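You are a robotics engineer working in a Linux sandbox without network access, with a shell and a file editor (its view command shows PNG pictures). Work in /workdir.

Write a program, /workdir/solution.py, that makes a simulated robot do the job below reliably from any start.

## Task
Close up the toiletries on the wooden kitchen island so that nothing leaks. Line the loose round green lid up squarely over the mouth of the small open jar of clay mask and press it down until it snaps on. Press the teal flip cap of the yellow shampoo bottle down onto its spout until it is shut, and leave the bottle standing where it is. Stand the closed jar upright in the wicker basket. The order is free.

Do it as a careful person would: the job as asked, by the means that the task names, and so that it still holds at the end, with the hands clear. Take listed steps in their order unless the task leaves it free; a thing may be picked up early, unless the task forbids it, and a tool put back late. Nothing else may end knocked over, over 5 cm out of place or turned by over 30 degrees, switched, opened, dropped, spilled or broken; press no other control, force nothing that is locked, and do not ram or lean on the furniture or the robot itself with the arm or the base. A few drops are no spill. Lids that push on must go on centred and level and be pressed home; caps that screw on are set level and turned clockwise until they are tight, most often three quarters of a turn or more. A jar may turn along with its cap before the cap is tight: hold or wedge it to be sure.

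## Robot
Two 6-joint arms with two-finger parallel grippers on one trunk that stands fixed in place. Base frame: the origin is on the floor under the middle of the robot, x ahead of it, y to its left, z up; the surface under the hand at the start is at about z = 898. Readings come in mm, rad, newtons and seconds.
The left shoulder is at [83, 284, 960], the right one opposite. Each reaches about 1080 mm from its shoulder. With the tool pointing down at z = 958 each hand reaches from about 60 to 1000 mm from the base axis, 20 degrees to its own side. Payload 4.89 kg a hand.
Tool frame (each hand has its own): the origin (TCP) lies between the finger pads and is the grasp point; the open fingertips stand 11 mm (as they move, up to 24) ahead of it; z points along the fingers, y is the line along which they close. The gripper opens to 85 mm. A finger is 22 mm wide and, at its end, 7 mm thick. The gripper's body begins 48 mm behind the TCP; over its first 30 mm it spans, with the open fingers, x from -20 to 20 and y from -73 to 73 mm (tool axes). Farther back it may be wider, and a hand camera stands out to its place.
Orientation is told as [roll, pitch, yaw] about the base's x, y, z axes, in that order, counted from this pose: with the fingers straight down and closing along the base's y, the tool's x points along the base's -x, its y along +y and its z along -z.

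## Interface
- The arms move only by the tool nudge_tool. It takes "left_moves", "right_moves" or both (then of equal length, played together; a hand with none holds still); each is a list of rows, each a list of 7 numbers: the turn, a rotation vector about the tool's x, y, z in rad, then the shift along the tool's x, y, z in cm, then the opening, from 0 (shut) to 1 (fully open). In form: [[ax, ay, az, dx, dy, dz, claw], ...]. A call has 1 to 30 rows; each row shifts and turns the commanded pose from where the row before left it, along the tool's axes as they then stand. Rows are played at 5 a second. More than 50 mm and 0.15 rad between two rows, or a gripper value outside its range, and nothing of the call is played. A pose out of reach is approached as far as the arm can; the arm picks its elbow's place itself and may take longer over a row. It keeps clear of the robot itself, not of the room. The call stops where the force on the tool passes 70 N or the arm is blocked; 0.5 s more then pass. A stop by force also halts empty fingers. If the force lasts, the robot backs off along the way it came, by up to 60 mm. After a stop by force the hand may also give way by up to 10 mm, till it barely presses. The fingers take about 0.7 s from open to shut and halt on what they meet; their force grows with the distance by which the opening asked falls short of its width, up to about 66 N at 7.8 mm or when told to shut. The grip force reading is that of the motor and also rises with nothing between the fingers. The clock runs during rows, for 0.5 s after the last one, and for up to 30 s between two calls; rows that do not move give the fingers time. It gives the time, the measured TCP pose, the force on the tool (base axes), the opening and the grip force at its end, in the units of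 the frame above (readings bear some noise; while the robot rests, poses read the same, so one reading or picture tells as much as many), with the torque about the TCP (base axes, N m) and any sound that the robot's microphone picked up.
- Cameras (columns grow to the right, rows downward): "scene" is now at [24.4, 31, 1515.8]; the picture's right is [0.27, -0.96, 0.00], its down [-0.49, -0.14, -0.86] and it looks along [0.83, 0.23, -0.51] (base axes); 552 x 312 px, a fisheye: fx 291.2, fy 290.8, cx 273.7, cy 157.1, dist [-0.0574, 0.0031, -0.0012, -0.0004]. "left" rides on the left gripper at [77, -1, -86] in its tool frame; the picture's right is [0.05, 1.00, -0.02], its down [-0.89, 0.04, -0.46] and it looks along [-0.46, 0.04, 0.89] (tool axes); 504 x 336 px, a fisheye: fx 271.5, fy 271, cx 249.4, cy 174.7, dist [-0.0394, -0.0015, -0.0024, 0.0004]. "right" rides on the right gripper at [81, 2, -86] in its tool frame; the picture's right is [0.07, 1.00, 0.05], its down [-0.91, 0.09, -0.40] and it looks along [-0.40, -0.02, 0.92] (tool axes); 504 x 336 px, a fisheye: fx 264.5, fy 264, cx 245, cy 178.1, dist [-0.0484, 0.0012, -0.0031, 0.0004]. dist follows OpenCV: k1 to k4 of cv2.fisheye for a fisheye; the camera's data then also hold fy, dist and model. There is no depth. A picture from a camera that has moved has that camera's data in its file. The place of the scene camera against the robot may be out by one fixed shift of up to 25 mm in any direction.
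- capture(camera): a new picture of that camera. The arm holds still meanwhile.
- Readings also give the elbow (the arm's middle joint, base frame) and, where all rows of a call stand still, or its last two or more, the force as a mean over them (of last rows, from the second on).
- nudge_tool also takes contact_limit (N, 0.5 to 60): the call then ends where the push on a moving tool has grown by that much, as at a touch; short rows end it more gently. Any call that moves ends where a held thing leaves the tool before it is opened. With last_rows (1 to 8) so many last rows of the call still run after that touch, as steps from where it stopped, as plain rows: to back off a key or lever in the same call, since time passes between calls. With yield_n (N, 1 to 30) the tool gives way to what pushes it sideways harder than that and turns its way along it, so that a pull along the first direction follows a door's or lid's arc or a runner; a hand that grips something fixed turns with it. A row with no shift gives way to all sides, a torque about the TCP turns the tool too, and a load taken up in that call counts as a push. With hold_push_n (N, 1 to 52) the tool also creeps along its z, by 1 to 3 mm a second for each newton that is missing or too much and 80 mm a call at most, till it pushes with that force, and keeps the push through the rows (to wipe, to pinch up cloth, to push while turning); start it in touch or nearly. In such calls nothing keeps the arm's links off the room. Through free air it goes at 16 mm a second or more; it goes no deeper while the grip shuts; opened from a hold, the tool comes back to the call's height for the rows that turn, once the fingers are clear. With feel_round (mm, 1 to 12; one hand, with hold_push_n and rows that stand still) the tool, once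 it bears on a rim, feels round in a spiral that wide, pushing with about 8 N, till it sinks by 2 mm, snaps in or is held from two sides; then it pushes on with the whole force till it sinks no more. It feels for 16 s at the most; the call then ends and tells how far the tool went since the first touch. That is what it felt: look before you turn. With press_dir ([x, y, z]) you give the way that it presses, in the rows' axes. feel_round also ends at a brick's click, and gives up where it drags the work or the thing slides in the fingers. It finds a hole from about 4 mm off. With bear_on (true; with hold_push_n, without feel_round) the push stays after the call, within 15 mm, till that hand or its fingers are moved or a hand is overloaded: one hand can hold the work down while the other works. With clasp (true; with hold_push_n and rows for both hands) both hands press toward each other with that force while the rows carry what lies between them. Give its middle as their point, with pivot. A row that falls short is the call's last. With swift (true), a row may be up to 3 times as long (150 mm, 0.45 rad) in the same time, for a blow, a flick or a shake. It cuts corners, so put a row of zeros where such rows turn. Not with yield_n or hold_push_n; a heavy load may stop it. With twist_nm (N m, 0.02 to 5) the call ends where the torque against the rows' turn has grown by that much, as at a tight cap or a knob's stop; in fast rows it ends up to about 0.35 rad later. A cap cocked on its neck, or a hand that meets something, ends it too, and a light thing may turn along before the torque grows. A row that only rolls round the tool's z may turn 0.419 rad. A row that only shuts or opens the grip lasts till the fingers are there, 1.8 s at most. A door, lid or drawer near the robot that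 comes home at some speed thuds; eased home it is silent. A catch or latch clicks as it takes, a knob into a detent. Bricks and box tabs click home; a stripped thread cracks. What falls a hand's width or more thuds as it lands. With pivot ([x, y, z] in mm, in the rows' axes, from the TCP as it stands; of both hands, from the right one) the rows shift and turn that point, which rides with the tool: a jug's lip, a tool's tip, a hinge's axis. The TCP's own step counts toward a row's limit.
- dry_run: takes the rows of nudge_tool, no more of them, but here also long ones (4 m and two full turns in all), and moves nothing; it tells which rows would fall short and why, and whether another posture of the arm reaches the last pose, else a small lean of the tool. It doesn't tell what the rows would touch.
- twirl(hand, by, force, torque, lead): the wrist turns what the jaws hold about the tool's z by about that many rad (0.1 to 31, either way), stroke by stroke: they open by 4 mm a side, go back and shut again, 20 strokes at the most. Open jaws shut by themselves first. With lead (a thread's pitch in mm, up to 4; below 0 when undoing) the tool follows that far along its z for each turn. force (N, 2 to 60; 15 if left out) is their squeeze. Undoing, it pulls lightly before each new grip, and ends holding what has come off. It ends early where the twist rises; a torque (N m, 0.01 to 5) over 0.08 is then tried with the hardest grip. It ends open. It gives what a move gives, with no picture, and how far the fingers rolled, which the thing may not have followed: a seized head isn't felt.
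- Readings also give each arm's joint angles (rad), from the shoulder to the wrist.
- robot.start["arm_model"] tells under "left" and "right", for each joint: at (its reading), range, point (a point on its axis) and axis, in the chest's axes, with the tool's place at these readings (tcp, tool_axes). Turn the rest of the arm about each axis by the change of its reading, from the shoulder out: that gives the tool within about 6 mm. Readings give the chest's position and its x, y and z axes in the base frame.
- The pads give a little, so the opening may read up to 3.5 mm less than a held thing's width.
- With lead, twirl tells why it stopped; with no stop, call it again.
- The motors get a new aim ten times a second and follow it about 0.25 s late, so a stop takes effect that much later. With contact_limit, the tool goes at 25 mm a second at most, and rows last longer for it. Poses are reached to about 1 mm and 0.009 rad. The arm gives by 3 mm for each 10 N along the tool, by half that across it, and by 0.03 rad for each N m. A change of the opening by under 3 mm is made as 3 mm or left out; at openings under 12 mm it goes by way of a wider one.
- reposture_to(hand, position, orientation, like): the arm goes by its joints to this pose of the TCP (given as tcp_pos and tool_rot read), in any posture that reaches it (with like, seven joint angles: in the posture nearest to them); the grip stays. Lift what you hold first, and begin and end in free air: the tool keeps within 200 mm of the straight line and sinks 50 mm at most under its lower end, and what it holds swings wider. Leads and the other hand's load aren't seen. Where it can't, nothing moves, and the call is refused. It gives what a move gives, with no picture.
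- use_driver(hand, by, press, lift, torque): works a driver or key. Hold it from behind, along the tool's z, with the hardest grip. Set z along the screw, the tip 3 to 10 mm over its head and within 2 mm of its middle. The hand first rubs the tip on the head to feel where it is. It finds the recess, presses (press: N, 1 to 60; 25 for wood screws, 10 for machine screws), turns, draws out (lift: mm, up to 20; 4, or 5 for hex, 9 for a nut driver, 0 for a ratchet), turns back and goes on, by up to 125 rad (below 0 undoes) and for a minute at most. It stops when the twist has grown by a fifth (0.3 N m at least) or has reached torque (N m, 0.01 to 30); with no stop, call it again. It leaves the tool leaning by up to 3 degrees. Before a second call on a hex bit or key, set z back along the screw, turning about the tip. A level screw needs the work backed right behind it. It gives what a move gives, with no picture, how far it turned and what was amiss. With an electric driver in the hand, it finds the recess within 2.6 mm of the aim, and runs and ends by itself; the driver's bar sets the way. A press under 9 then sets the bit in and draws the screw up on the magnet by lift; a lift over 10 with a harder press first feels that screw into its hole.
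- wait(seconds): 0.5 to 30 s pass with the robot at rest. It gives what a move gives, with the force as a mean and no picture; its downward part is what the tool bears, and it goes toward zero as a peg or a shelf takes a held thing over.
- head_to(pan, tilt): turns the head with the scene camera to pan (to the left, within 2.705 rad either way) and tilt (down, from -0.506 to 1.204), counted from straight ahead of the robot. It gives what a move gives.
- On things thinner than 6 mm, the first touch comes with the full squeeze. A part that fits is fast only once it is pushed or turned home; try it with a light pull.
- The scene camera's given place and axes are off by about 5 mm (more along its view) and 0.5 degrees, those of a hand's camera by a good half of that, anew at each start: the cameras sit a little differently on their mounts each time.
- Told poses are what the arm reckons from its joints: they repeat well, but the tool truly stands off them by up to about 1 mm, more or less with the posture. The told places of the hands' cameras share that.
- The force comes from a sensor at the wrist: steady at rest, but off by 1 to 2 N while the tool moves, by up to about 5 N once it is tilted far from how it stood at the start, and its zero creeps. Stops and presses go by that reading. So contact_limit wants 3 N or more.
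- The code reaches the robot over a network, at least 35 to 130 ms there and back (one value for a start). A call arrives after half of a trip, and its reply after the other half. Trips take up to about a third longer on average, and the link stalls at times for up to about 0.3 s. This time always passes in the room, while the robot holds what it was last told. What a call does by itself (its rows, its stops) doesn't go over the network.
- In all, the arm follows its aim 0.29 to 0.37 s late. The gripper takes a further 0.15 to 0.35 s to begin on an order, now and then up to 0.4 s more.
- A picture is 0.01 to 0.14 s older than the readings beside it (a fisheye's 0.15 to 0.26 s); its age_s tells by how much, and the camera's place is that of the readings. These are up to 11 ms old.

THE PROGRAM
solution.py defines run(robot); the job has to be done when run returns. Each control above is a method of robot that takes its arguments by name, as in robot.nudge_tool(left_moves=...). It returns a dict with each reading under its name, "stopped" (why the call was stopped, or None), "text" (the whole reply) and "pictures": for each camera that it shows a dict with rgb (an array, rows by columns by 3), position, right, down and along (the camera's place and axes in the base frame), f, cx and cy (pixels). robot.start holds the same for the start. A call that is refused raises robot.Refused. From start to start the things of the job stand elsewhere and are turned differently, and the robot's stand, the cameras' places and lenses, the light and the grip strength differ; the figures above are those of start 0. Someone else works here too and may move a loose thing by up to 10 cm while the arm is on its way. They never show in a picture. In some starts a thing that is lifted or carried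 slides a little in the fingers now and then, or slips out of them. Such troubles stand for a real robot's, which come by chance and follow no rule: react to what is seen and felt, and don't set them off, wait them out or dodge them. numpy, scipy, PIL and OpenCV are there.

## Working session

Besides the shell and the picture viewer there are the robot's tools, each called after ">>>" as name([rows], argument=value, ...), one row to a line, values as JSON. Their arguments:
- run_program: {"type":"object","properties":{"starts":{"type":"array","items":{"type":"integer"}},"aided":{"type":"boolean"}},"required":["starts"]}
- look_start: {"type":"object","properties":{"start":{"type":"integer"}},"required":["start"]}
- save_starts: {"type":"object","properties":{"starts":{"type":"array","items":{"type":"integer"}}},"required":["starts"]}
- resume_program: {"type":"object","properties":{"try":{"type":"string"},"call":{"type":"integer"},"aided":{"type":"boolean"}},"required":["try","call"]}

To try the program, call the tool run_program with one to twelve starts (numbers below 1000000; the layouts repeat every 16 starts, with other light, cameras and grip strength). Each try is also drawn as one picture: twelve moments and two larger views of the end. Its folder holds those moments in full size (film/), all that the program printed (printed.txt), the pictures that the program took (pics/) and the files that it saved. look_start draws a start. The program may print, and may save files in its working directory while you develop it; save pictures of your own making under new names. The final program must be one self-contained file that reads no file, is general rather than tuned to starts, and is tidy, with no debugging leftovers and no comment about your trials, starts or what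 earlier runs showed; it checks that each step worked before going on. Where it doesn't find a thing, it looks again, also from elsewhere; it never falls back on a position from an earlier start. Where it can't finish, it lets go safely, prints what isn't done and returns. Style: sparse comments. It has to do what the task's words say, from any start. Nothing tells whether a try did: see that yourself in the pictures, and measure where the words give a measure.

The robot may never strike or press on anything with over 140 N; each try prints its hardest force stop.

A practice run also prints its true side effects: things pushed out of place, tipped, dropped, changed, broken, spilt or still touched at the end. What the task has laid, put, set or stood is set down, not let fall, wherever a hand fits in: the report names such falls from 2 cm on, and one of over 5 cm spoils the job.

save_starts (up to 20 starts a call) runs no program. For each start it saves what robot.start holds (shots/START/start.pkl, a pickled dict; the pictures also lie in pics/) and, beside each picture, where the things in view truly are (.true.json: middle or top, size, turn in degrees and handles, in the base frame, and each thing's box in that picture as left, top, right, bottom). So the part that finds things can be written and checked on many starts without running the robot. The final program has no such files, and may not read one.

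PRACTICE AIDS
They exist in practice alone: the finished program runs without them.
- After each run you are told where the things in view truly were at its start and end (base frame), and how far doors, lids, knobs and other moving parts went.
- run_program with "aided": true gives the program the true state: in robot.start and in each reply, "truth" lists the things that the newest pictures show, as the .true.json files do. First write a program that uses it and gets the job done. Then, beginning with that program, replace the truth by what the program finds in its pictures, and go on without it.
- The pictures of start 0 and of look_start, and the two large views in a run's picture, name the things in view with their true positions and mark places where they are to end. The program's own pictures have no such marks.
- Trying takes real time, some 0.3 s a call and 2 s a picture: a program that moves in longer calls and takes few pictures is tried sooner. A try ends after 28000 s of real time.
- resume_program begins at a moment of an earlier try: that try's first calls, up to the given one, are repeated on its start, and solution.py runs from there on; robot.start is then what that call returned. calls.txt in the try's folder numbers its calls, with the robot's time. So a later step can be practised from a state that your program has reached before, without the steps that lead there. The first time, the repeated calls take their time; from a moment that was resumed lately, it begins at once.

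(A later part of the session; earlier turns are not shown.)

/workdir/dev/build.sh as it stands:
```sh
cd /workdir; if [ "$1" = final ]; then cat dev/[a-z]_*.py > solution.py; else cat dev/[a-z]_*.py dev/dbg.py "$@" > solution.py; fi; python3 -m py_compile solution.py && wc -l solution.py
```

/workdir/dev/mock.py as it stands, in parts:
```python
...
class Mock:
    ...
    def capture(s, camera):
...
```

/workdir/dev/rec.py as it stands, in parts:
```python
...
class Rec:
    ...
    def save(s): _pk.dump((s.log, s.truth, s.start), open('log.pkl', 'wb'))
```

>>> run_program(starts=[208,209,210,211,212,213,214,215,216,217,218,219])

```text
start 208: the program ran to its end; ended at 408 s after 237 calls; force stops 0; side effects: none; picture: runs/028_start208/film.png
truly, at the start (base frame, mm): clay mask jar middle [735.0, 426.0, 922.0], turned -27.0 degrees; junior shampoo bottle flip lid middle [875.0, 423.0, 1112.0], turned to 110.0 degrees (shut 0.0, open 150.0); cart basket top [870.0, 35.0, 904.0], turned -26.0 degrees; lid middle [540.0, 51.0, 903.0], turned -35.0 degrees
truly, at the end (base frame, mm): clay mask jar middle [920.0, 63.0, 928.0], turned -27.0 degrees; junior shampoo bottle flip lid middle [855.0, 398.0, 1098.0], turned to -0.0 degrees (shut 0.0, open 150.0); cart basket top [870.0, 35.0, 904.0], turned -26.0 degrees
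truly, parts that move: junior shampoo bottle flip lid turns from 0 (shut) to 150 (open) degrees: 110 at the start, -0 to 110 on the way, -0 at the end; left island basket slides from 0 (shut) to 240 (open) mm: 0 at the start, 0 to 0 on the way, 0 at the end; right island basket slides from 0 (shut) to 240 (open) mm: 0 at the start, 0 to 0 on the way, 0 at the end
Trouble in trying to snap the lid on the jar: the arm was stopped on its way: stopped in row 9 (left hand): the held thing left the tool; the commanded pose is now the measured one
Done.

start 209: the program ran to its end; ended at 328 s after 174 calls; force stops 0; side effects: none; picture: runs/028_start209/film.png
truly, at the start (base frame, mm): clay mask jar middle [581.0, -213.0, 931.0], turned 61.0 degrees; junior shampoo bottle flip lid middle [910.0, 16.0, 1116.0], turned to 129.9 degrees (shut 0.0, open 150.0); cart basket top [842.0, -405.0, 912.0], turned -148.0 degrees; lid middle [567.0, -104.0, 911.0], turned -49.0 degrees; black beans can middle [689.0, -118.0, 962.0], turned -48.0 degrees
truly, at the end (base frame, mm): clay mask jar middle [841.0, -384.0, 937.0], turned 46.0 degrees; junior shampoo bottle flip lid middle [883.0, -8.0, 1107.0], turned to -0.0 degrees (shut 0.0, open 150.0); cart basket top [842.0, -405.0, 912.0], turned -148.0 degrees
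truly, parts that move: junior shampoo bottle flip lid turns from 0 (shut) to 150 (open) degrees: 129.9 at the start, -0 to 129.9 on the way, -0 at the end; left island basket slides from 0 (shut) to 240 (open) mm: 0 at the start, 0 to 0 on the way, 0 at the end; right island basket slides from 0 (shut) to 240 (open) mm: 0 at the start, 0 to 0 on the way, 0 at the end
Done.

start 210: the program ran to its end; ended at 347 s after 182 calls; force stops 0; side effects: none; picture: runs/028_start210/film.png
truly, at the start (base frame, mm): clay mask jar middle [720.0, 40.0, 932.0], turned 52.0 degrees; junior shampoo bottle flip lid middle [965.0, 238.0, 1122.0], turned to 106.6 degrees (shut 0.0, open 150.0); cart basket top [930.0, -261.0, 913.0], turned -142.0 degrees
truly, at the end (base frame, mm): clay mask jar middle [872.0, -241.0, 938.0], turned 32.0 degrees; junior shampoo bottle flip lid middle [941.0, 219.0, 1107.0], turned to -0.0 degrees (shut 0.0, open 150.0)
truly, parts that move: junior shampoo bottle flip lid turns from 0 (shut) to 150 (open) degrees: 106.6 at the start, -0 to 106.6 on the way, -0 at the end; left island basket slides from 0 (shut) to 240 (open) mm: 0 at the start, 0 to 0 on the way, 0 at the end; right island basket slides from 0 (shut) to 240 (open) mm: 0 at the start, 0 to 0 on the way, 0 at the end
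Done.

start 211: the program ran to its end; ended at 308 s after 165 calls; force stops 0; side effects: none; picture: runs/028_start211/film.png
truly, at the start (base frame, mm): clay mask jar middle [815.0, 282.0, 919.0], turned 177.0 degrees; junior shampoo bottle flip lid middle [968.0, 288.0, 1104.0], turned to 129.7 degrees (shut 0.0, open 150.0); lid middle [570.0, -45.0, 899.0], turned -47.0 degrees
truly, at the end (base frame, mm): clay mask jar middle [983.0, -176.0, 925.0], turned -168.0 degrees; junior shampoo bottle flip lid middle [941.0, 263.0, 1095.0], turned to -0.0 degrees (shut 0.0, open 150.0)
truly, parts that move: junior shampoo bottle flip lid turns from 0 (shut) to 150 (open) degrees: 129.7 at the start, -0 to 129.7 on the way, -0 at the end; left island basket slides from 0 (shut) to 240 (open) mm: 0 at the start, 0 to 0 on the way, 0 at the end; right island basket slides from 0 (shut) to 240 (open) mm: 0 at the start, 0 to 0 on the way, 0 at the end
Done.

start 212: the program ran to its end; ended at 334 s after 187 calls; force stops 0; side effects: none; picture: runs/028_start212/film.png
truly, at the start (base frame, mm): clay mask jar middle [653.0, -119.0, 917.0], turned -74.0 degrees; junior shampoo bottle flip lid middle [856.0, 63.0, 1101.0], turned to 131.2 degrees (shut 0.0, open 150.0); cart basket top [912.0, -259.0, 899.0], turned 120.0 degrees; spaghetti box middle [676.0, 113.0, 1023.0], turned -115.0 degrees; lid middle [530.0, -87.0, 897.0], turned -46.0 degrees
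truly, at the end (base frame, mm): clay mask jar middle [872.0, -271.0, 923.0], turned -134.0 degrees; junior shampoo bottle flip lid middle [827.0, 39.0, 1093.0], turned to -0.0 degrees (shut 0.0, open 150.0); cart basket top [912.0, -259.0, 899.0], turned 120.0 degrees
truly, parts that move: junior shampoo bottle flip lid turns from 0 (shut) to 150 (open) degrees: 131.2 at the start, -0 to 131.2 on the way, -0 at the end; left island basket slides from 0 (shut) to 240 (open) mm: 0 at the start, 0 to 0 on the way, 0 at the end; right island basket slides from 0 (shut) to 240 (open) mm: 0 at the start, 0 to 0 on the way, 0 at the end
Done.

start 213: the program ran to its end; ended at 358 s after 201 calls; force stops 0; side effects: none; picture: runs/028_start213/film.png
truly, at the start (base frame, mm): clay mask jar middle [710.0, 116.0, 921.0], turned 6.0 degrees; junior shampoo bottle flip lid middle [912.0, 59.0, 1101.0], turned to 146.3 degrees (shut 0.0, open 150.0); cart basket top [802.0, -231.0, 903.0], turned -141.0 degrees; lid middle [558.0, -60.0, 902.0], turned -45.0 degrees
truly, at the end (base frame, mm): clay mask jar middle [842.0, -256.0, 927.0], turned 21.0 degrees; junior shampoo bottle flip lid middle [883.0, 32.0, 1097.0], turned to -0.0 degrees (shut 0.0, open 150.0); cart basket top [802.0, -231.0, 903.0], turned -141.0 degrees
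truly, parts that move: junior shampoo bottle flip lid turns from 0 (shut) to 150 (open) degrees: 146.3 at the start, -0 to 146.3 on the way, -0 at the end; left island basket slides from 0 (shut) to 240 (open) mm: 0 at the start, 0 to 0 on the way, 0 at the end; right island basket slides from 0 (shut) to 240 (open) mm: 0 at the start, 0 to 0 on the way, 0 at the end
Done.

start 214: the program ran to its end; ended at 354 s after 186 calls; force stops 0; side effects: none; picture: runs/028_start214/film.png
truly, at the start (base frame, mm): clay mask jar middle [585.0, 203.0, 916.0], turned 109.0 degrees; junior shampoo bottle flip lid middle [727.0, 395.0, 1095.0], turned to 148.3 degrees (shut 0.0, open 150.0); lid middle [580.0, 82.0, 897.0], turned -33.0 degrees; junior shampoo bottle middle [702.0, 363.0, 989.0], turned -38.0 degrees
truly, at the end (base frame, mm): clay mask jar middle [968.0, -79.0, 922.0], turned 123.0 degrees; junior shampoo bottle flip lid middle [701.0, 363.0, 1092.0], turned to -0.0 degrees (shut 0.0, open 150.0)
truly, parts that move: junior shampoo bottle flip lid turns from 0 (shut) to 150 (open) degrees: 148.3 at the start, -0 to 148.3 on the way, -0 at the end; left island basket slides from 0 (shut) to 240 (open) mm: 0 at the start, 0 to 0 on the way, 0 at the end; right island basket slides from 0 (shut) to 240 (open) mm: 0 at the start, 0 to 0 on the way, 0 at the end
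Done.

start 215: the program ran to its end; ended at 342 s after 183 calls; force stops 0; side effects: none; picture: runs/028_start215/film.png
truly, at the start (base frame, mm): clay mask jar middle [838.0, 124.0, 934.0], turned 86.0 degrees; junior shampoo bottle flip lid middle [924.0, 222.0, 1113.0], turned to 148.0 degrees (shut 0.0, open 150.0); lid middle [532.0, -78.0, 914.0], turned -45.0 degrees
truly, at the end (base frame, mm): clay mask jar middle [919.0, -320.0, 940.0], turned 56.0 degrees; junior shampoo bottle flip lid middle [893.0, 195.0, 1109.0], turned to 0.0 degrees (shut 0.0, open 150.0)
truly, parts that move: junior shampoo bottle flip lid turns from 0 (shut) to 150 (open) degrees: 148 at the start, 0 to 148 on the way, 0 at the end; left island basket slides from 0 (shut) to 240 (open) mm: 0 at the start, 0 to 0 on the way, 0 at the end; right island basket slides from 0 (shut) to 240 (open) mm: 0 at the start, 0 to 0 on the way, 0 at the end
Done.

start 216: the program ran to its end; ended at 496 s after 294 calls; force stops 0; side effects: none; picture: runs/028_start216/film.png
truly, at the start (base frame, mm): clay mask jar middle [681.0, -222.0, 924.0], turned 177.0 degrees; junior shampoo bottle flip lid middle [875.0, -32.0, 1108.0], turned to 132.7 degrees (shut 0.0, open 150.0); cart basket top [866.0, -376.0, 905.0], turned -48.0 degrees
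truly, at the end (base frame, mm): clay mask jar middle [874.0, -402.0, 930.0], turned 162.0 degrees; junior shampoo bottle flip lid middle [845.0, -55.0, 1100.0], turned to -0.0 degrees (shut 0.0, open 150.0); cart basket top [866.0, -376.0, 905.0], turned -48.0 degrees
truly, parts that move: junior shampoo bottle flip lid turns from 0 (shut) to 150 (open) degrees: 132.7 at the start, -0 to 132.7 on the way, -0 at the end; left island basket slides from 0 (shut) to 240 (open) mm: 0 at the start, 0 to 0 on the way, 0 at the end; right island basket slides from 0 (shut) to 240 (open) mm: 0 at the start, 0 to 0 on the way, 0 at the end
Trouble in trying to snap the lid on the jar: the lid came off the jar
Done.

start 217: the program ran to its end; ended at 320 s after 167 calls; force stops 0; side effects: none; picture: runs/028_start217/film.png
truly, at the start (base frame, mm): clay mask jar middle [685.0, 128.0, 932.0], turned -59.0 degrees; junior shampoo bottle flip lid middle [894.0, 74.0, 1118.0], turned to 124.3 degrees (shut 0.0, open 150.0); lid middle [559.0, -67.0, 912.0], turned -42.0 degrees; chili can middle [676.0, -64.0, 962.0], turned 45.0 degrees
truly, at the end (base frame, mm): clay mask jar middle [1000.0, -209.0, 938.0], turned -104.0 degrees; junior shampoo bottle flip lid middle [870.0, 49.0, 1107.0], turned to -0.0 degrees (shut 0.0, open 150.0)
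truly, parts that move: junior shampoo bottle flip lid turns from 0 (shut) to 150 (open) degrees: 124.3 at the start, -0 to 124.3 on the way, -0 at the end; left island basket slides from 0 (shut) to 240 (open) mm: 0 at the start, 0 to 0 on the way, 0 at the end; right island basket slides from 0 (shut) to 240 (open) mm: 0 at the start, 0 to 0 on the way, 0 at the end
Done.

start 218: the program ran to its end; ended at 312 s after 172 calls; force stops 0; side effects: none; picture: runs/028_start218/film.png
truly, at the start (base frame, mm): clay mask jar middle [624.0, -181.0, 921.0], turned 176.0 degrees; junior shampoo bottle flip lid middle [947.0, 61.0, 1112.0], turned to 103.3 degrees (shut 0.0, open 150.0); cart basket top [1020.0, -274.0, 902.0], turned 49.0 degrees; lid middle [602.0, -45.0, 901.0], turned -54.0 degrees; pies and tarts cookbook middle [795.0, 162.0, 1022.0], turned -108.0 degrees
truly, at the end (base frame, mm): clay mask jar middle [983.0, -256.0, 927.0], turned 116.0 degrees; junior shampoo bottle flip lid middle [925.0, 42.0, 1097.0], turned to -0.0 degrees (shut 0.0, open 150.0)
truly, parts that move: junior shampoo bottle flip lid turns from 0 (shut) to 150 (open) degrees: 103.3 at the start, -0 to 103.3 on the way, -0 at the end; left island basket slides from 0 (shut) to 240 (open) mm: 0 at the start, 0 to 0 on the way, 0 at the end; right island basket slides from 0 (shut) to 240 (open) mm: 0 at the start, 0 to 0 on the way, 0 at the end
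Done.

start 219: the program ran to its end; ended at 335 s after 181 calls; force stops 0; side effects: none; picture: runs/028_start219/film.png
truly, at the start (base frame, mm): clay mask jar middle [535.0, 273.0, 917.0], turned 82.0 degrees; junior shampoo bottle flip lid middle [680.0, 413.0, 1101.0], turned to 131.4 degrees (shut 0.0, open 150.0); cart basket top [767.0, -72.0, 898.0], turned 76.0 degrees; lid middle [544.0, 86.0, 897.0], turned -33.0 degrees; junior shampoo bottle middle [656.0, 384.0, 990.0], turned -38.0 degrees
truly, at the end (base frame, mm): clay mask jar middle [728.0, -81.0, 923.0], turned 37.0 degrees; junior shampoo bottle flip lid middle [656.0, 384.0, 1092.0], turned to -0.0 degrees (shut 0.0, open 150.0)
truly, parts that move: junior shampoo bottle flip lid turns from 0 (shut) to 150 (open) degrees: 131.4 at the start, -0 to 131.4 on the way, -0 at the end; left island basket slides from 0 (shut) to 240 (open) mm: 0 at the start, 0 to 0 on the way, 0 at the end; right island basket slides from 0 (shut) to 240 (open) mm: 0 at the start, 0 to 0 on the way, 0 at the end
Done.
```

```bash
cd /workdir && ls runs/028_start216 runs/028_start216/pics | head -120; sed -n 60,200p runs/028_start216/calls.txt | cut -c1-230
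```

```text
runs/028_start216:
calls.txt
film
film.png
pics
printed.txt
solution.py

runs/028_start216/pics:
000_left.json
000_left.png
000_right.json
000_right.png
000_scene.json
000_scene.png
006_scene.json
006_scene.png
011_left.json
011_left.png
014_left.json
014_left.png
018_left.json
018_left.png
021_left.json
021_left.png
025_left.json
025_left.png
028_left.json
028_left.png
032_left.json
032_left.png
035_left.json
035_left.png
040_right.json
040_right.png
044_right.json
044_right.png
047_right.json
047_right.png
051_right.json
051_right.png
054_right.json
054_right.png
058_right.json
058_right.png
062_right.json
062_right.png
065_right.json
065_right.png
069_right.json
069_right.png
073_right.json
073_right.png
079_left.json
079_left.png
083_left.json
083_left.png
087_left.json
087_left.png
095_left.json
095_left.png
099_left.json
099_left.png
102_left.json
102_left.png
106_left.json
106_left.png
114_left.json
114_left.png
117_left.json
117_left.png
121_left.json
121_left.png
124_left.json
124_left.png
133_left.json
133_left.png
136_left.json
136_left.png
148_left.json
148_left.png
153_right.json
153_right.png
156_right.json
156_right.png
163_right.json
163_right.png
166_right.json
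166_right.png
170_right.json
170_right.png
183_right.json
183_right.png
186_right.json
186_right.png
189_right.json
189_right.png
195_right.json
195_right.png
199_right.json
199_right.png
203_right.json
203_right.png
208_right.json
208_right.png
214_left.json
214_left.png
217_left.json
217_left.png
220_left.json
220_left.png
223_left.json
223_left.png
227_left.json
227_left.png
230_left.json
230_left.png
233_left.json
233_left.png
236_left.json
60 85.6 s wait
61 85.6 s capture
62 93.2 s nudge_tool
63 100.2 s nudge_tool
64 101.3 s wait
65 101.4 s capture
66 104.6 s nudge_tool
67 105.7 s wait
68 105.8 s capture
69 110.2 s nudge_tool
70 111.3 s wait
71 111.4 s capture
72 113.1 s nudge_tool
73 116.2 s nudge_tool
74 117.1 s nudge_tool
75 118.5 s nudge_tool
76 121.4 s nudge_tool
77 122.5 s wait
78 122.6 s capture
79 124.9 s nudge_tool
80 126.0 s wait
81 126.0 s capture
82 129.3 s nudge_tool
83 130.4 s wait
84 130.4 s capture
85 134.7 s nudge_tool
86 135.8 s wait
87 135.8 s capture
88 137.5 s nudge_tool
89 140.8 s nudge_tool
90 141.8 s nudge_tool
91 143.1 s nudge_tool
92 146.0 s nudge_tool
93 147.1 s wait
94 147.1 s capture
95 148.9 s nudge_tool
96 150.0 s wait
97 150.1 s capture
98 153.3 s nudge_tool
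99 154.4 s wait
100 154.4 s capture
101 158.7 s nudge_tool
102 159.8 s wait
103 159.8 s capture
104 161.7 s nudge_tool
105 165.0 s nudge_tool
106 167.6 s nudge_tool
107 169.1 s nudge_tool
108 172.0 s nudge_tool
109 173.1 s wait
110 173.1 s capture
111 176.1 s nudge_tool
112 177.2 s wait
113 177.3 s capture
114 179.5 s nudge_tool
115 182.0 s nudge_tool
116 186.5 s nudge_tool
117 189.2 s nudge_tool
118 193.7 s nudge_tool
119 198.8 s nudge_tool
120 200.7 s nudge_tool
121 202.6 s nudge_tool
122 203.7 s wait
123 203.8 s capture
124 210.7 s nudge_tool
125 214.9 s nudge_tool
126 215.9 s wait
127 216.0 s capture
128 219.6 s nudge_tool
129 220.6 s wait
130 220.7 s capture
131 226.8 s nudge_tool
132 227.8 s nudge_tool
133 230.0 s nudge_tool
134 232.7 s nudge_tool
135 233.8 s wait
136 233.8 s capture
137 237.1 s nudge_tool
138 238.2 s wait
139 238.2 s capture
140 242.6 s nudge_tool
141 243.7 s wait
142 243.8 s capture
143 246.6 s nudge_tool
144 247.5 s nudge_tool
145 248.4 s nudge_tool
146 249.3 s nudge_tool
147 250.3 s nudge_tool
148 252.8 s nudge_tool
149 254.6 s nudge_tool
150 255.9 s nudge_tool
151 257.8 s nudge_tool
152 259.0 s nudge_tool
153 260.1 s wait
154 260.2 s capture
155 261.9 s nudge_tool
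156 263.0 s wait
157 263.1 s capture
158 266.6 s nudge_tool
159 267.7 s wait
160 267.8 s capture
161 271.4 s nudge_tool
162 273.6 s nudge_tool
163 276.3 s nudge_tool
164 277.4 s wait
165 277.4 s capture
166 279.0 s nudge_tool
167 281.7 s nudge_tool
168 282.8 s wait
169 282.8 s capture
170 287.4 s nudge_tool
171 288.5 s wait
172 288.5 s capture
173 290.7 s nudge_tool
174 292.1 s nudge_tool
175 294.4 s nudge_tool
176 295.4 s wait
177 295.5 s capture
178 300.4 s nudge_tool
179 307.5 s nudge_tool
180 311.2 s nudge_tool
181 312.3 s wait
182 312.3 s capture
183 313.5 s nudge_tool
184 314.5 s wait
185 314.6 s capture
186 317.3 s nudge_tool
187 318.4 s wait
188 318.5 s capture
189 319.6 s nudge_tool
190 320.7 s wait
191 320.8 s capture
192 322.8 s nudge_tool
193 323.9 s wait
194 324.0 s capture
195 325.1 s nudge_tool
196 326.2 s wait
197 326.2 s capture
198 328.1 s nudge_tool
199 329.2 s wait
200 329.2 s capture
```

View /workdir/runs/028_start216/film.png

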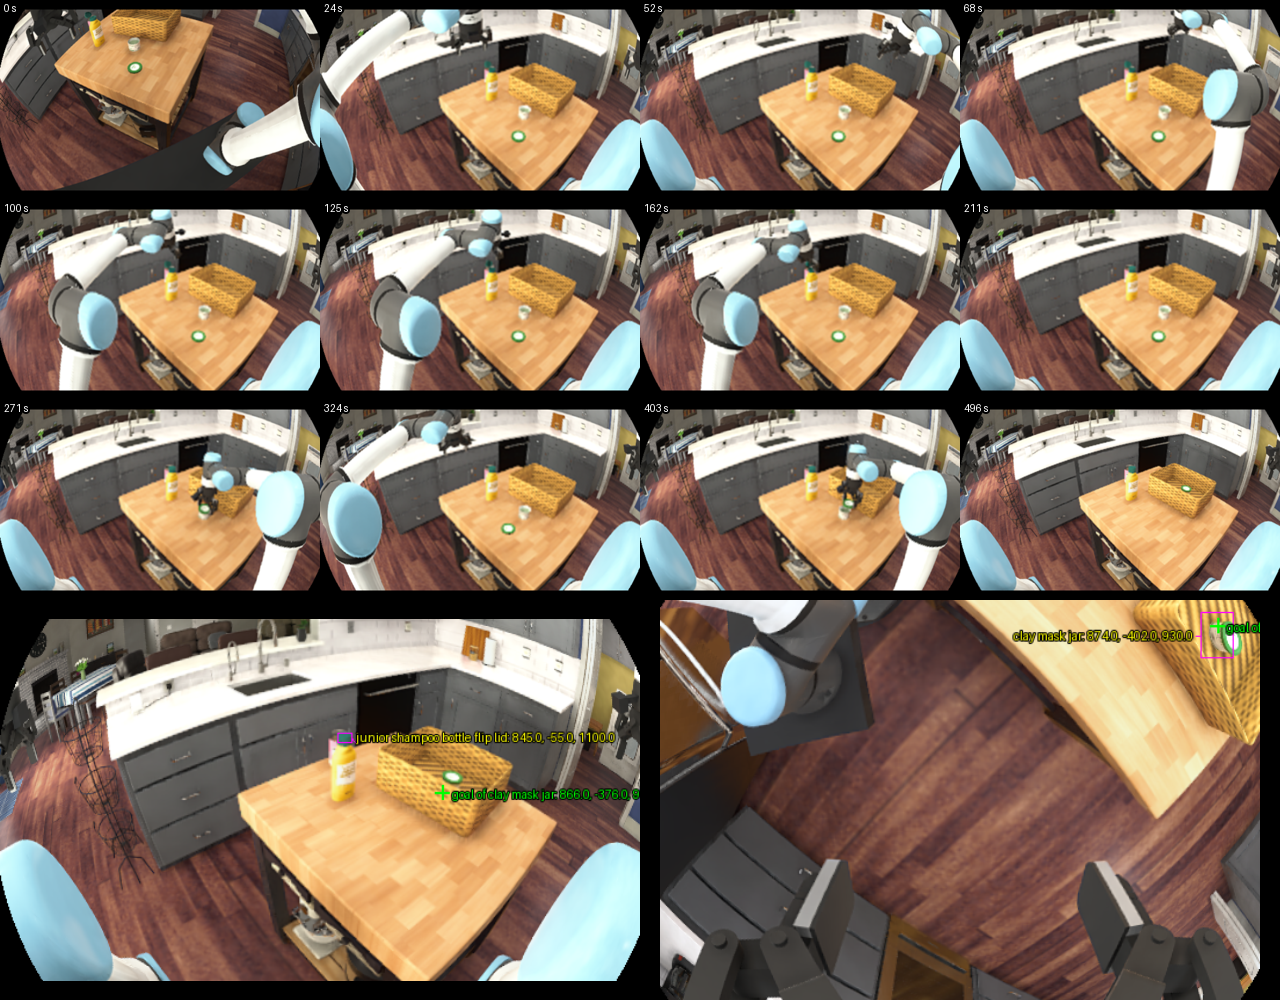

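```bash
cd /workdir && python3 - <<'E'
from PIL import Image
import glob
fs=[f'runs/028_start216/pics/{n}_right.png' for n in ('163','166','170','183','186','189')]
im=Image.new('RGB',(504*3,336*2))
for i,f in enumerate(fs): im.paste(Image.open(f),(504*(i%3),336*(i//3)))
im.save('/tmp/m.png')
E
cat dev/dbg.py; cat dev/seat.py
```

```text
import pickle as _pk, time as _time, traceback as _tb
np.set_printoptions(precision=1, suppress=True, linewidth=200)
_L = open('trace.txt', 'w')
def _p(*a): print(*a, file=_L, flush=True)
_N = {'lid': 'lid', 'jar': 'clay mask jar', 'bot': 'junior shampoo bottle', 'flap': 'junior shampoo bottle flip lid'}
class Rec:
    def __init__(s, robot):
        s._r = robot; s.start = robot.start; s.Refused = robot.Refused; s.log = []; s.last = dict(robot.start); s.truth = {}; s._note(robot.start); s.n = 0
    def _note(s, r):
        for x in r.get('truth') or []: s.truth[x['name']] = x
    def __getattr__(s, name):
        def call(**kw):
            r = getattr(s._r, name)(**kw); s._note(r); s.n += 1
            if 'left_tcp_pos' in r: s.last = r
            if name == 'capture':
                s.log.append((kw['camera'], r, s.last)); T = {x['name']: x for x in r.get('truth') or []}
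                _p(s.n, 'pic', len(s.log) - 2, *[f"{k}{T[n]['centre']} t{T[n].get('tilt', T[n].get('now'))}" for k, n in _N.items() if n in T])
            if name == 'nudge_tool':
                h = 'left' if 'left_moves' in kw else 'right'
                _p(s.n, f"t{r['clock']:.0f}", h[0], len(kw[h + '_moves']), {k: v for k, v in kw.items() if 'moves' not in k} or '', np.array(r[h + '_tcp_pos']), 'F', np.array(r[h + '_force']), 'w', r[h + '_grip_width'], round(r[h + '_grasp_force']), {k: v for k, v in r.items() if k not in s.start and k not in ('stopped', 'text') and 'mean' not in k and 'joints allow' not in k and 'stopped in' not in k} or '', (r['stopped'] or '').replace('the force on the tool changed by as much as was asked', 'touch').split('; the commanded')[0])
            return r
        return call
def _wrap(cls, name, show=lambda s, r: r):
    f = getattr(cls, name)
    def g(s, *a, **k):
        t = _time.process_time()
        try: r = f(s, *a, **k)
        except Exception as e: _p('  !!', name, e, '' if isinstance(e, Trouble) else _tb.format_exc()); raise
        _p('  >>', name, show(s, r), f'cpu {_time.process_time() - t:.1f}'); return r
    setattr(cls, name, g)
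_cap = lambda s, r: None if r is None else (r[:3], np.degrees(r[3:5]), round(r[5], 3))
_wrap(Job, 'take_stock', lambda s, r: (round(s.level, 1), s.tops, s.teal, s.tumbled))
_wrap(Job, 'sight', lambda s, r: (r if r is None else round(float(r), 1), s.tops, {k: round(float(v), 3) for k, v in s.scales.items()}))
_wrap(Job, 'look', lambda s, r: s.hold and (s.hold.top, np.degrees(s.hold.up), r.tool[0] + r.tool[1] @ s.hold.top))
_wrap(Job, 'best_hold', lambda s, r: r and (r.hand.name, r.name, r.lean, r.swing))
_wrap(Job, 'view_cap', _cap); _wrap(Job, 'fold_flap'); _wrap(Job, 'press_flap')
_mf = measure_flap
def measure_flap(*a):
    r = _mf(*a); _p('  >> recheck_cap', _cap(0, r)); return r
_wrap(Planner, 'begin', lambda s, r: (r[0].name, r[1][0][:, 2] * 10, r[1][0][:, 0] * 10, r[1][1:]))
for _n in ('survey', 'shut_cap', 'close_jar', 'put_lid_on', 'press_lid', 'stow_jar', 'turn_over', 'seat_lid', 'set_down', 'back_off', 'seek'): _wrap(Job, _n)
_wrap(Job, 'take', lambda s, r: None)
_run = run
def run(robot):
    robot = Rec(robot)
    try: _run(robot)
    finally: _pk.dump((robot.log, robot.truth, robot.start), open('log.pkl', 'wb'))
exec(open('/workdir/dev/data.py').read())
import re
num=lambda s:np.array([float(x) for x in re.findall(r'-?\d+\.?\d*(?:e-?\d+)?',s)])
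for d in [x for n in sys.argv[1:] for x in runs(int(n))]:
    tr=open(d+'/trace.txt').read().replace('array','').split('\n'); vs,T,st=load(d)
    for i,l in enumerate(tr):
        if '>> put_lid_on' not in l: continue
        j=max(k for k in range(i) if '>> sight' in tr[k]); jar=num(re.search(r"'jar': \(\[([^]]*)\]",tr[j])[1])
        k=max(k for k in range(i) if '>> look (' in tr[k]); A=[num(x) for x in re.findall(r'\[([^]]*)\]',tr[k])]
        p=int(re.search(r'pic (\d+)',tr[k-1])[1]); t=vs[p].truth; tl,tj=t['lid'],t['clay mask jar']; tcp=vs[p].tool[0]
        s=f"{d[14:]:12s} jarerr {jar-[*tj['centre'][:2],tj['foot_top_z'][1]]} liderr {A[2]-[*tl['centre'][:2],tl['centre'][2]+5]} aside {flat_distance(A[2],jar):.0f} |"
        on=False
        for m in tr[j+1:i]:
            on|="'contact_limit': 4" in m
            if not on or 'w 85' in m: continue
            P=num(re.search(r'\[([^]]*)\] F',m)[1]); e=P-tcp+A[2]-jar-UP*LID_HEIGHT
            s+=(' F' if 'feel' in m else ' ')+str(np.round(e,1))+('SNAP' if 'snap' in m else '')
        nxt=[m for m in tr[i:i+25]]
        s+=' | '+' '.join(re.search(r'lid\[.*?\] (t\d+)',m)[1] for m in nxt if ' pic ' in m and 'lid[' in m)[:3]+(' snap later' if any('snap' in m for m in nxt) else '')
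        print(re.sub(' +',' ',s))
```

View /tmp/m.png

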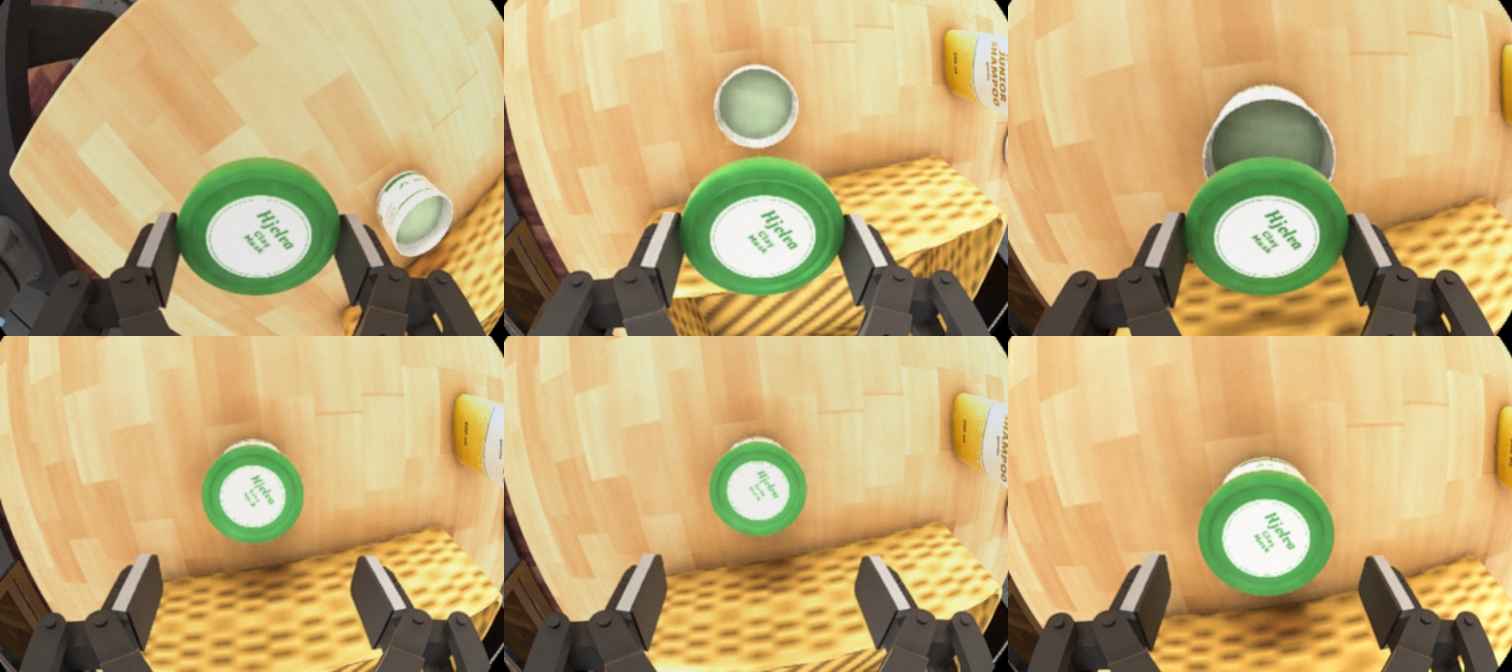

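```bash
cd /workdir && cp solution.py bak/final028.py && sh dev/build.sh
```

```text
1595 solution.py
```

>>> run_program(starts=[216], aided=true)

```text
start 216: the program ran to its end; ended at 348 s after 186 calls; force stops 0; side effects: none; picture: runs/029_start216/film.png
truly, at the start (base frame, mm): clay mask jar middle [681.0, -222.0, 924.0], turned 177.0 degrees; junior shampoo bottle flip lid middle [875.0, -32.0, 1108.0], turned to 132.7 degrees (shut 0.0, open 150.0); cart basket top [866.0, -376.0, 905.0], turned -48.0 degrees
truly, at the end (base frame, mm): clay mask jar middle [857.0, -402.0, 930.0], turned 129.0 degrees; junior shampoo bottle flip lid middle [844.0, -55.0, 1100.0], turned to -0.0 degrees (shut 0.0, open 150.0); cart basket top [866.0, -376.0, 905.0], turned -48.0 degrees
truly, parts that move: junior shampoo bottle flip lid turns from 0 (shut) to 150 (open) degrees: 132.7 at the start, -0 to 132.7 on the way, -0 at the end; left island basket slides from 0 (shut) to 240 (open) mm: 0 at the start, 0 to 0 on the way, 0 at the end; right island basket slides from 0 (shut) to 240 (open) mm: 0 at the start, 0 to 0 on the way, 0 at the end
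Done.
```

```bash
cd /workdir && cat > solution.py <<'E'
def run(robot):
    s = robot.start
    print({k: v for k, v in s.items() if k.startswith('right_') or k in ('stopped', 'heard', 'clock')})
    r = robot.capture(camera='right')
    for t in r['truth']:
        if t['name'] in ('lid', 'clay mask jar'): print(t)
    raise SystemExit
E
```

```text
(no output)
```

>>> resume_program(try="028_start216", call=147, aided=true)

```text
start 216: the program ran to its end; ended at 250 s after 1 calls; force stops 0; side effects: cream jar/cap is still touched; picture: runs/030_start216/film.png
truly, at the start (base frame, mm): clay mask jar middle [681.0, -222.0, 924.0], turned 177.0 degrees; junior shampoo bottle flip lid middle [875.0, -32.0, 1108.0], turned to 132.7 degrees (shut 0.0, open 150.0); cart basket top [866.0, -376.0, 905.0], turned -48.0 degrees
truly, at the end (base frame, mm): clay mask jar middle [681.0, -222.0, 924.0], turned 177.0 degrees; junior shampoo bottle flip lid middle [845.0, -55.0, 1100.0], turned to -0.0 degrees (shut 0.0, open 150.0); lid middle [680.0, -221.0, 962.0], turned -22.0 degrees; junior shampoo bottle middle [845.0, -55.0, 997.0], turned -52.0 degrees; wicker basket middle [866.0, -376.0, 967.0], turned -48.0 degrees; right island basket middle [547.0, -187.0, 696.0], slid to 0.0 (shut 0.0, open 240.0); left island basket middle [777.0, -7.0, 696.0], slid to 0.0 (shut 0.0, open 240.0); peach soda can middle [1032.0, -48.0, 961.0], turned 32.0 degrees
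truly, parts that move: junior shampoo bottle flip lid turns from 0 (shut) to 150 (open) degrees: 132.7 at the start, -0 to 132.7 on the way, -0 at the end; left island basket slides from 0 (shut) to 240 (open) mm: 0 at the start, 0 to 0 on the way, 0 at the end; right island basket slides from 0 (shut) to 240 (open) mm: 0 at the start, 0 to 0 on the way, 0 at the end
{'stopped': None, 'clock': 250.3, 'right_tcp_pos': [679.5, -219.8, 974.4], 'right_tool_rot': [0.002, 0.005, -1.047], 'right_force': [0.0, -0.5, -0.9], 'right_ft_torque': [0.04, 0.02, 0.02], 'right_grip_width': 71.2, 'right_grasp_force': 93.8, 'right_joint angles': [0.103, 0.407, 0.0, 1.511, 1.918, 1.566, 1.15], 'right_elbow': [226.7, -396.0, 1350.0]}
{'name': 'clay mask jar', 'centre': [681.0, -222.0, 924.0], 'size': [64.0, 64.0, 49.0], 'yaw': 177.0, 'tilt': 0, 'foot_top_z': [900.0, 949.0]}
{'name': 'lid', 'centre': [680.0, -221.0, 962.0], 'size': [72.0, 72.0, 10.0], 'yaw': -22.0, 'tilt': 0, 'foot_top_z': [957.0, 967.0]}
```

>>> resume_program(try="028_start216", call=148, aided=true)

```text
start 216: the program ran to its end; ended at 253 s after 1 calls; force stops 0; side effects: cream jar/cap is still touched; picture: runs/031_start216/film.png
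truly, at the start (base frame, mm): clay mask jar middle [681.0, -222.0, 924.0], turned 177.0 degrees; junior shampoo bottle flip lid middle [875.0, -32.0, 1108.0], turned to 132.7 degrees (shut 0.0, open 150.0); cart basket top [866.0, -376.0, 905.0], turned -48.0 degrees
truly, at the end (base frame, mm): clay mask jar middle [681.0, -222.0, 924.0], turned 177.0 degrees; junior shampoo bottle flip lid middle [845.0, -55.0, 1100.0], turned to -0.0 degrees (shut 0.0, open 150.0); lid middle [680.0, -221.0, 954.0], turned -22.0 degrees; junior shampoo bottle middle [845.0, -55.0, 997.0], turned -52.0 degrees; wicker basket middle [866.0, -376.0, 967.0], turned -48.0 degrees; right island basket middle [547.0, -187.0, 696.0], slid to 0.0 (shut 0.0, open 240.0); left island basket middle [777.0, -7.0, 696.0], slid to 0.0 (shut 0.0, open 240.0); peach soda can middle [1032.0, -48.0, 961.0], turned 32.0 degrees
truly, parts that move: junior shampoo bottle flip lid turns from 0 (shut) to 150 (open) degrees: 132.7 at the start, -0 to 132.7 on the way, -0 at the end; right island basket slides from 0 (shut) to 240 (open) mm: 0 at the start, 0 to 0 on the way, 0 at the end; left island basket slides from 0 (shut) to 240 (open) mm: 0 at the start, 0 to 0 on the way, 0 at the end
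{'stopped': "stopped in row 10 (right hand): the force on the tool changed by as much as was asked; the commanded pose now lies on the row's line, as far along as the tool got", 'clock': 252.8, 'right_tcp_pos': [678.9, -219.8, 965.6], 'right_tool_rot': [0.002, 0.004, -1.047], 'right_force': [-0.3, 0.4, 1.3], 'right_ft_torque': [-0.06, -0.02, 0.02], 'right_grip_width': 71.2, 'right_grasp_force': 93.8, 'right_joint angles': [0.103, 0.414, 0.0, 1.527, 1.941, 1.567, 1.152], 'right_elbow': [228.7, -395.0, 1349.0]}
{'name': 'clay mask jar', 'centre': [681.0, -222.0, 924.0], 'size': [64.0, 64.0, 49.0], 'yaw': 177.0, 'tilt': 0, 'foot_top_z': [900.0, 949.0]}
{'name': 'lid', 'centre': [680.0, -221.0, 954.0], 'size': [72.0, 72.0, 10.0], 'yaw': -22.0, 'tilt': 0, 'foot_top_z': [949.0, 959.0]}
```

>>> resume_program(try="028_start216", call=149, aided=true)

```text
start 216: the program ran to its end; ended at 255 s after 1 calls; force stops 0; side effects: cream jar/cap is still touched; picture: runs/032_start216/film.png
truly, at the start (base frame, mm): clay mask jar middle [681.0, -222.0, 924.0], turned 177.0 degrees; junior shampoo bottle flip lid middle [875.0, -32.0, 1108.0], turned to 132.7 degrees (shut 0.0, open 150.0); cart basket top [866.0, -376.0, 905.0], turned -48.0 degrees
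truly, at the end (base frame, mm): clay mask jar middle [681.0, -222.0, 924.0], turned 177.0 degrees; junior shampoo bottle flip lid middle [845.0, -55.0, 1100.0], turned to -0.0 degrees (shut 0.0, open 150.0); lid middle [680.0, -221.0, 953.0], turned -22.0 degrees; junior shampoo bottle middle [845.0, -55.0, 997.0], turned -52.0 degrees; wicker basket middle [866.0, -376.0, 967.0], turned -48.0 degrees; right island basket middle [547.0, -187.0, 696.0], slid to 0.0 (shut 0.0, open 240.0); left island basket middle [777.0, -7.0, 696.0], slid to 0.0 (shut 0.0, open 240.0); peach soda can middle [1032.0, -48.0, 961.0], turned 32.0 degrees
truly, parts that move: junior shampoo bottle flip lid turns from 0 (shut) to 150 (open) degrees: 132.7 at the start, -0 to 132.7 on the way, -0 at the end; right island basket slides from 0 (shut) to 240 (open) mm: 0 at the start, 0 to 0 on the way, 0 at the end; left island basket slides from 0 (shut) to 240 (open) mm: 0 at the start, 0 to 0 on the way, 0 at the end
{'stopped': "stopped in row 6 (right hand): the force on the tool changed by as much as was asked; the commanded pose now lies on the row's line, as far along as the tool got", 'clock': 254.6, 'right_tcp_pos': [678.8, -219.8, 965.4], 'right_tool_rot': [0.005, 0.0, -1.047], 'right_force': [-0.2, 0.1, 1.1], 'right_ft_torque': [-0.04, 0.01, 0.02], 'right_grip_width': 71.2, 'right_grasp_force': 93.8, 'right_joint angles': [0.105, 0.412, 0.0, 1.531, 1.948, 1.569, 1.152], 'right_elbow': [227.7, -395.0, 1349.0]}
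{'name': 'clay mask jar', 'centre': [681.0, -222.0, 924.0], 'size': [64.0, 64.0, 49.0], 'yaw': 177.0, 'tilt': 0, 'foot_top_z': [900.0, 949.0]}
{'name': 'lid', 'centre': [680.0, -221.0, 953.0], 'size': [72.0, 72.0, 10.0], 'yaw': -22.0, 'tilt': 0, 'foot_top_z': [949.0, 958.0]}
```

>>> resume_program(try="028_start216", call=152, aided=true)

```text
start 216: the program ran to its end; ended at 259 s after 1 calls; force stops 0; side effects: none; picture: runs/033_start216/film.png
truly, at the start (base frame, mm): clay mask jar middle [681.0, -222.0, 924.0], turned 177.0 degrees; junior shampoo bottle flip lid middle [875.0, -32.0, 1108.0], turned to 132.7 degrees (shut 0.0, open 150.0); cart basket top [866.0, -376.0, 905.0], turned -48.0 degrees
truly, at the end (base frame, mm): clay mask jar middle [681.0, -222.0, 924.0], turned 177.0 degrees; junior shampoo bottle flip lid middle [845.0, -55.0, 1100.0], turned to -0.0 degrees (shut 0.0, open 150.0); lid middle [680.0, -221.0, 951.0], turned -26.0 degrees; junior shampoo bottle middle [845.0, -55.0, 997.0], turned -52.0 degrees; wicker basket middle [866.0, -376.0, 967.0], turned -48.0 degrees; right island basket middle [547.0, -187.0, 696.0], slid to 0.0 (shut 0.0, open 240.0); peach soda can middle [1032.0, -48.0, 961.0], turned 32.0 degrees; left island basket middle [777.0, -7.0, 696.0], slid to 0.0 (shut 0.0, open 240.0)
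truly, parts that move: junior shampoo bottle flip lid turns from 0 (shut) to 150 (open) degrees: 132.7 at the start, -0 to 132.7 on the way, -0 at the end; right island basket slides from 0 (shut) to 240 (open) mm: 0 at the start, 0 to 0 on the way, 0 at the end; left island basket slides from 0 (shut) to 240 (open) mm: 0 at the start, 0 to 0 on the way, 0 at the end
{'stopped': None, 'clock': 258.8, 'right_tcp_pos': [679.2, -219.8, 1051.4], 'right_tool_rot': [0.003, 0.002, -1.049], 'right_force': [0.4, 0.5, -0.8], 'right_ft_torque': [-0.09, 0.09, 0.02], 'right_grip_width': 85.2, 'right_grasp_force': 0.0, 'right_joint angles': [0.105, 0.36, 0.0, 1.377, 1.74, 1.567, 1.152], 'right_elbow': [207.7, -398.0, 1358.0]}
{'name': 'clay mask jar', 'centre': [681.0, -222.0, 924.0], 'size': [64.0, 64.0, 49.0], 'yaw': 177.0, 'tilt': 0, 'foot_top_z': [900.0, 949.0]}
{'name': 'lid', 'centre': [680.0, -221.0, 951.0], 'size': [72.0, 72.0, 10.0], 'yaw': -26.0, 'tilt': 5, 'foot_top_z': [943.0, 960.0]}
```

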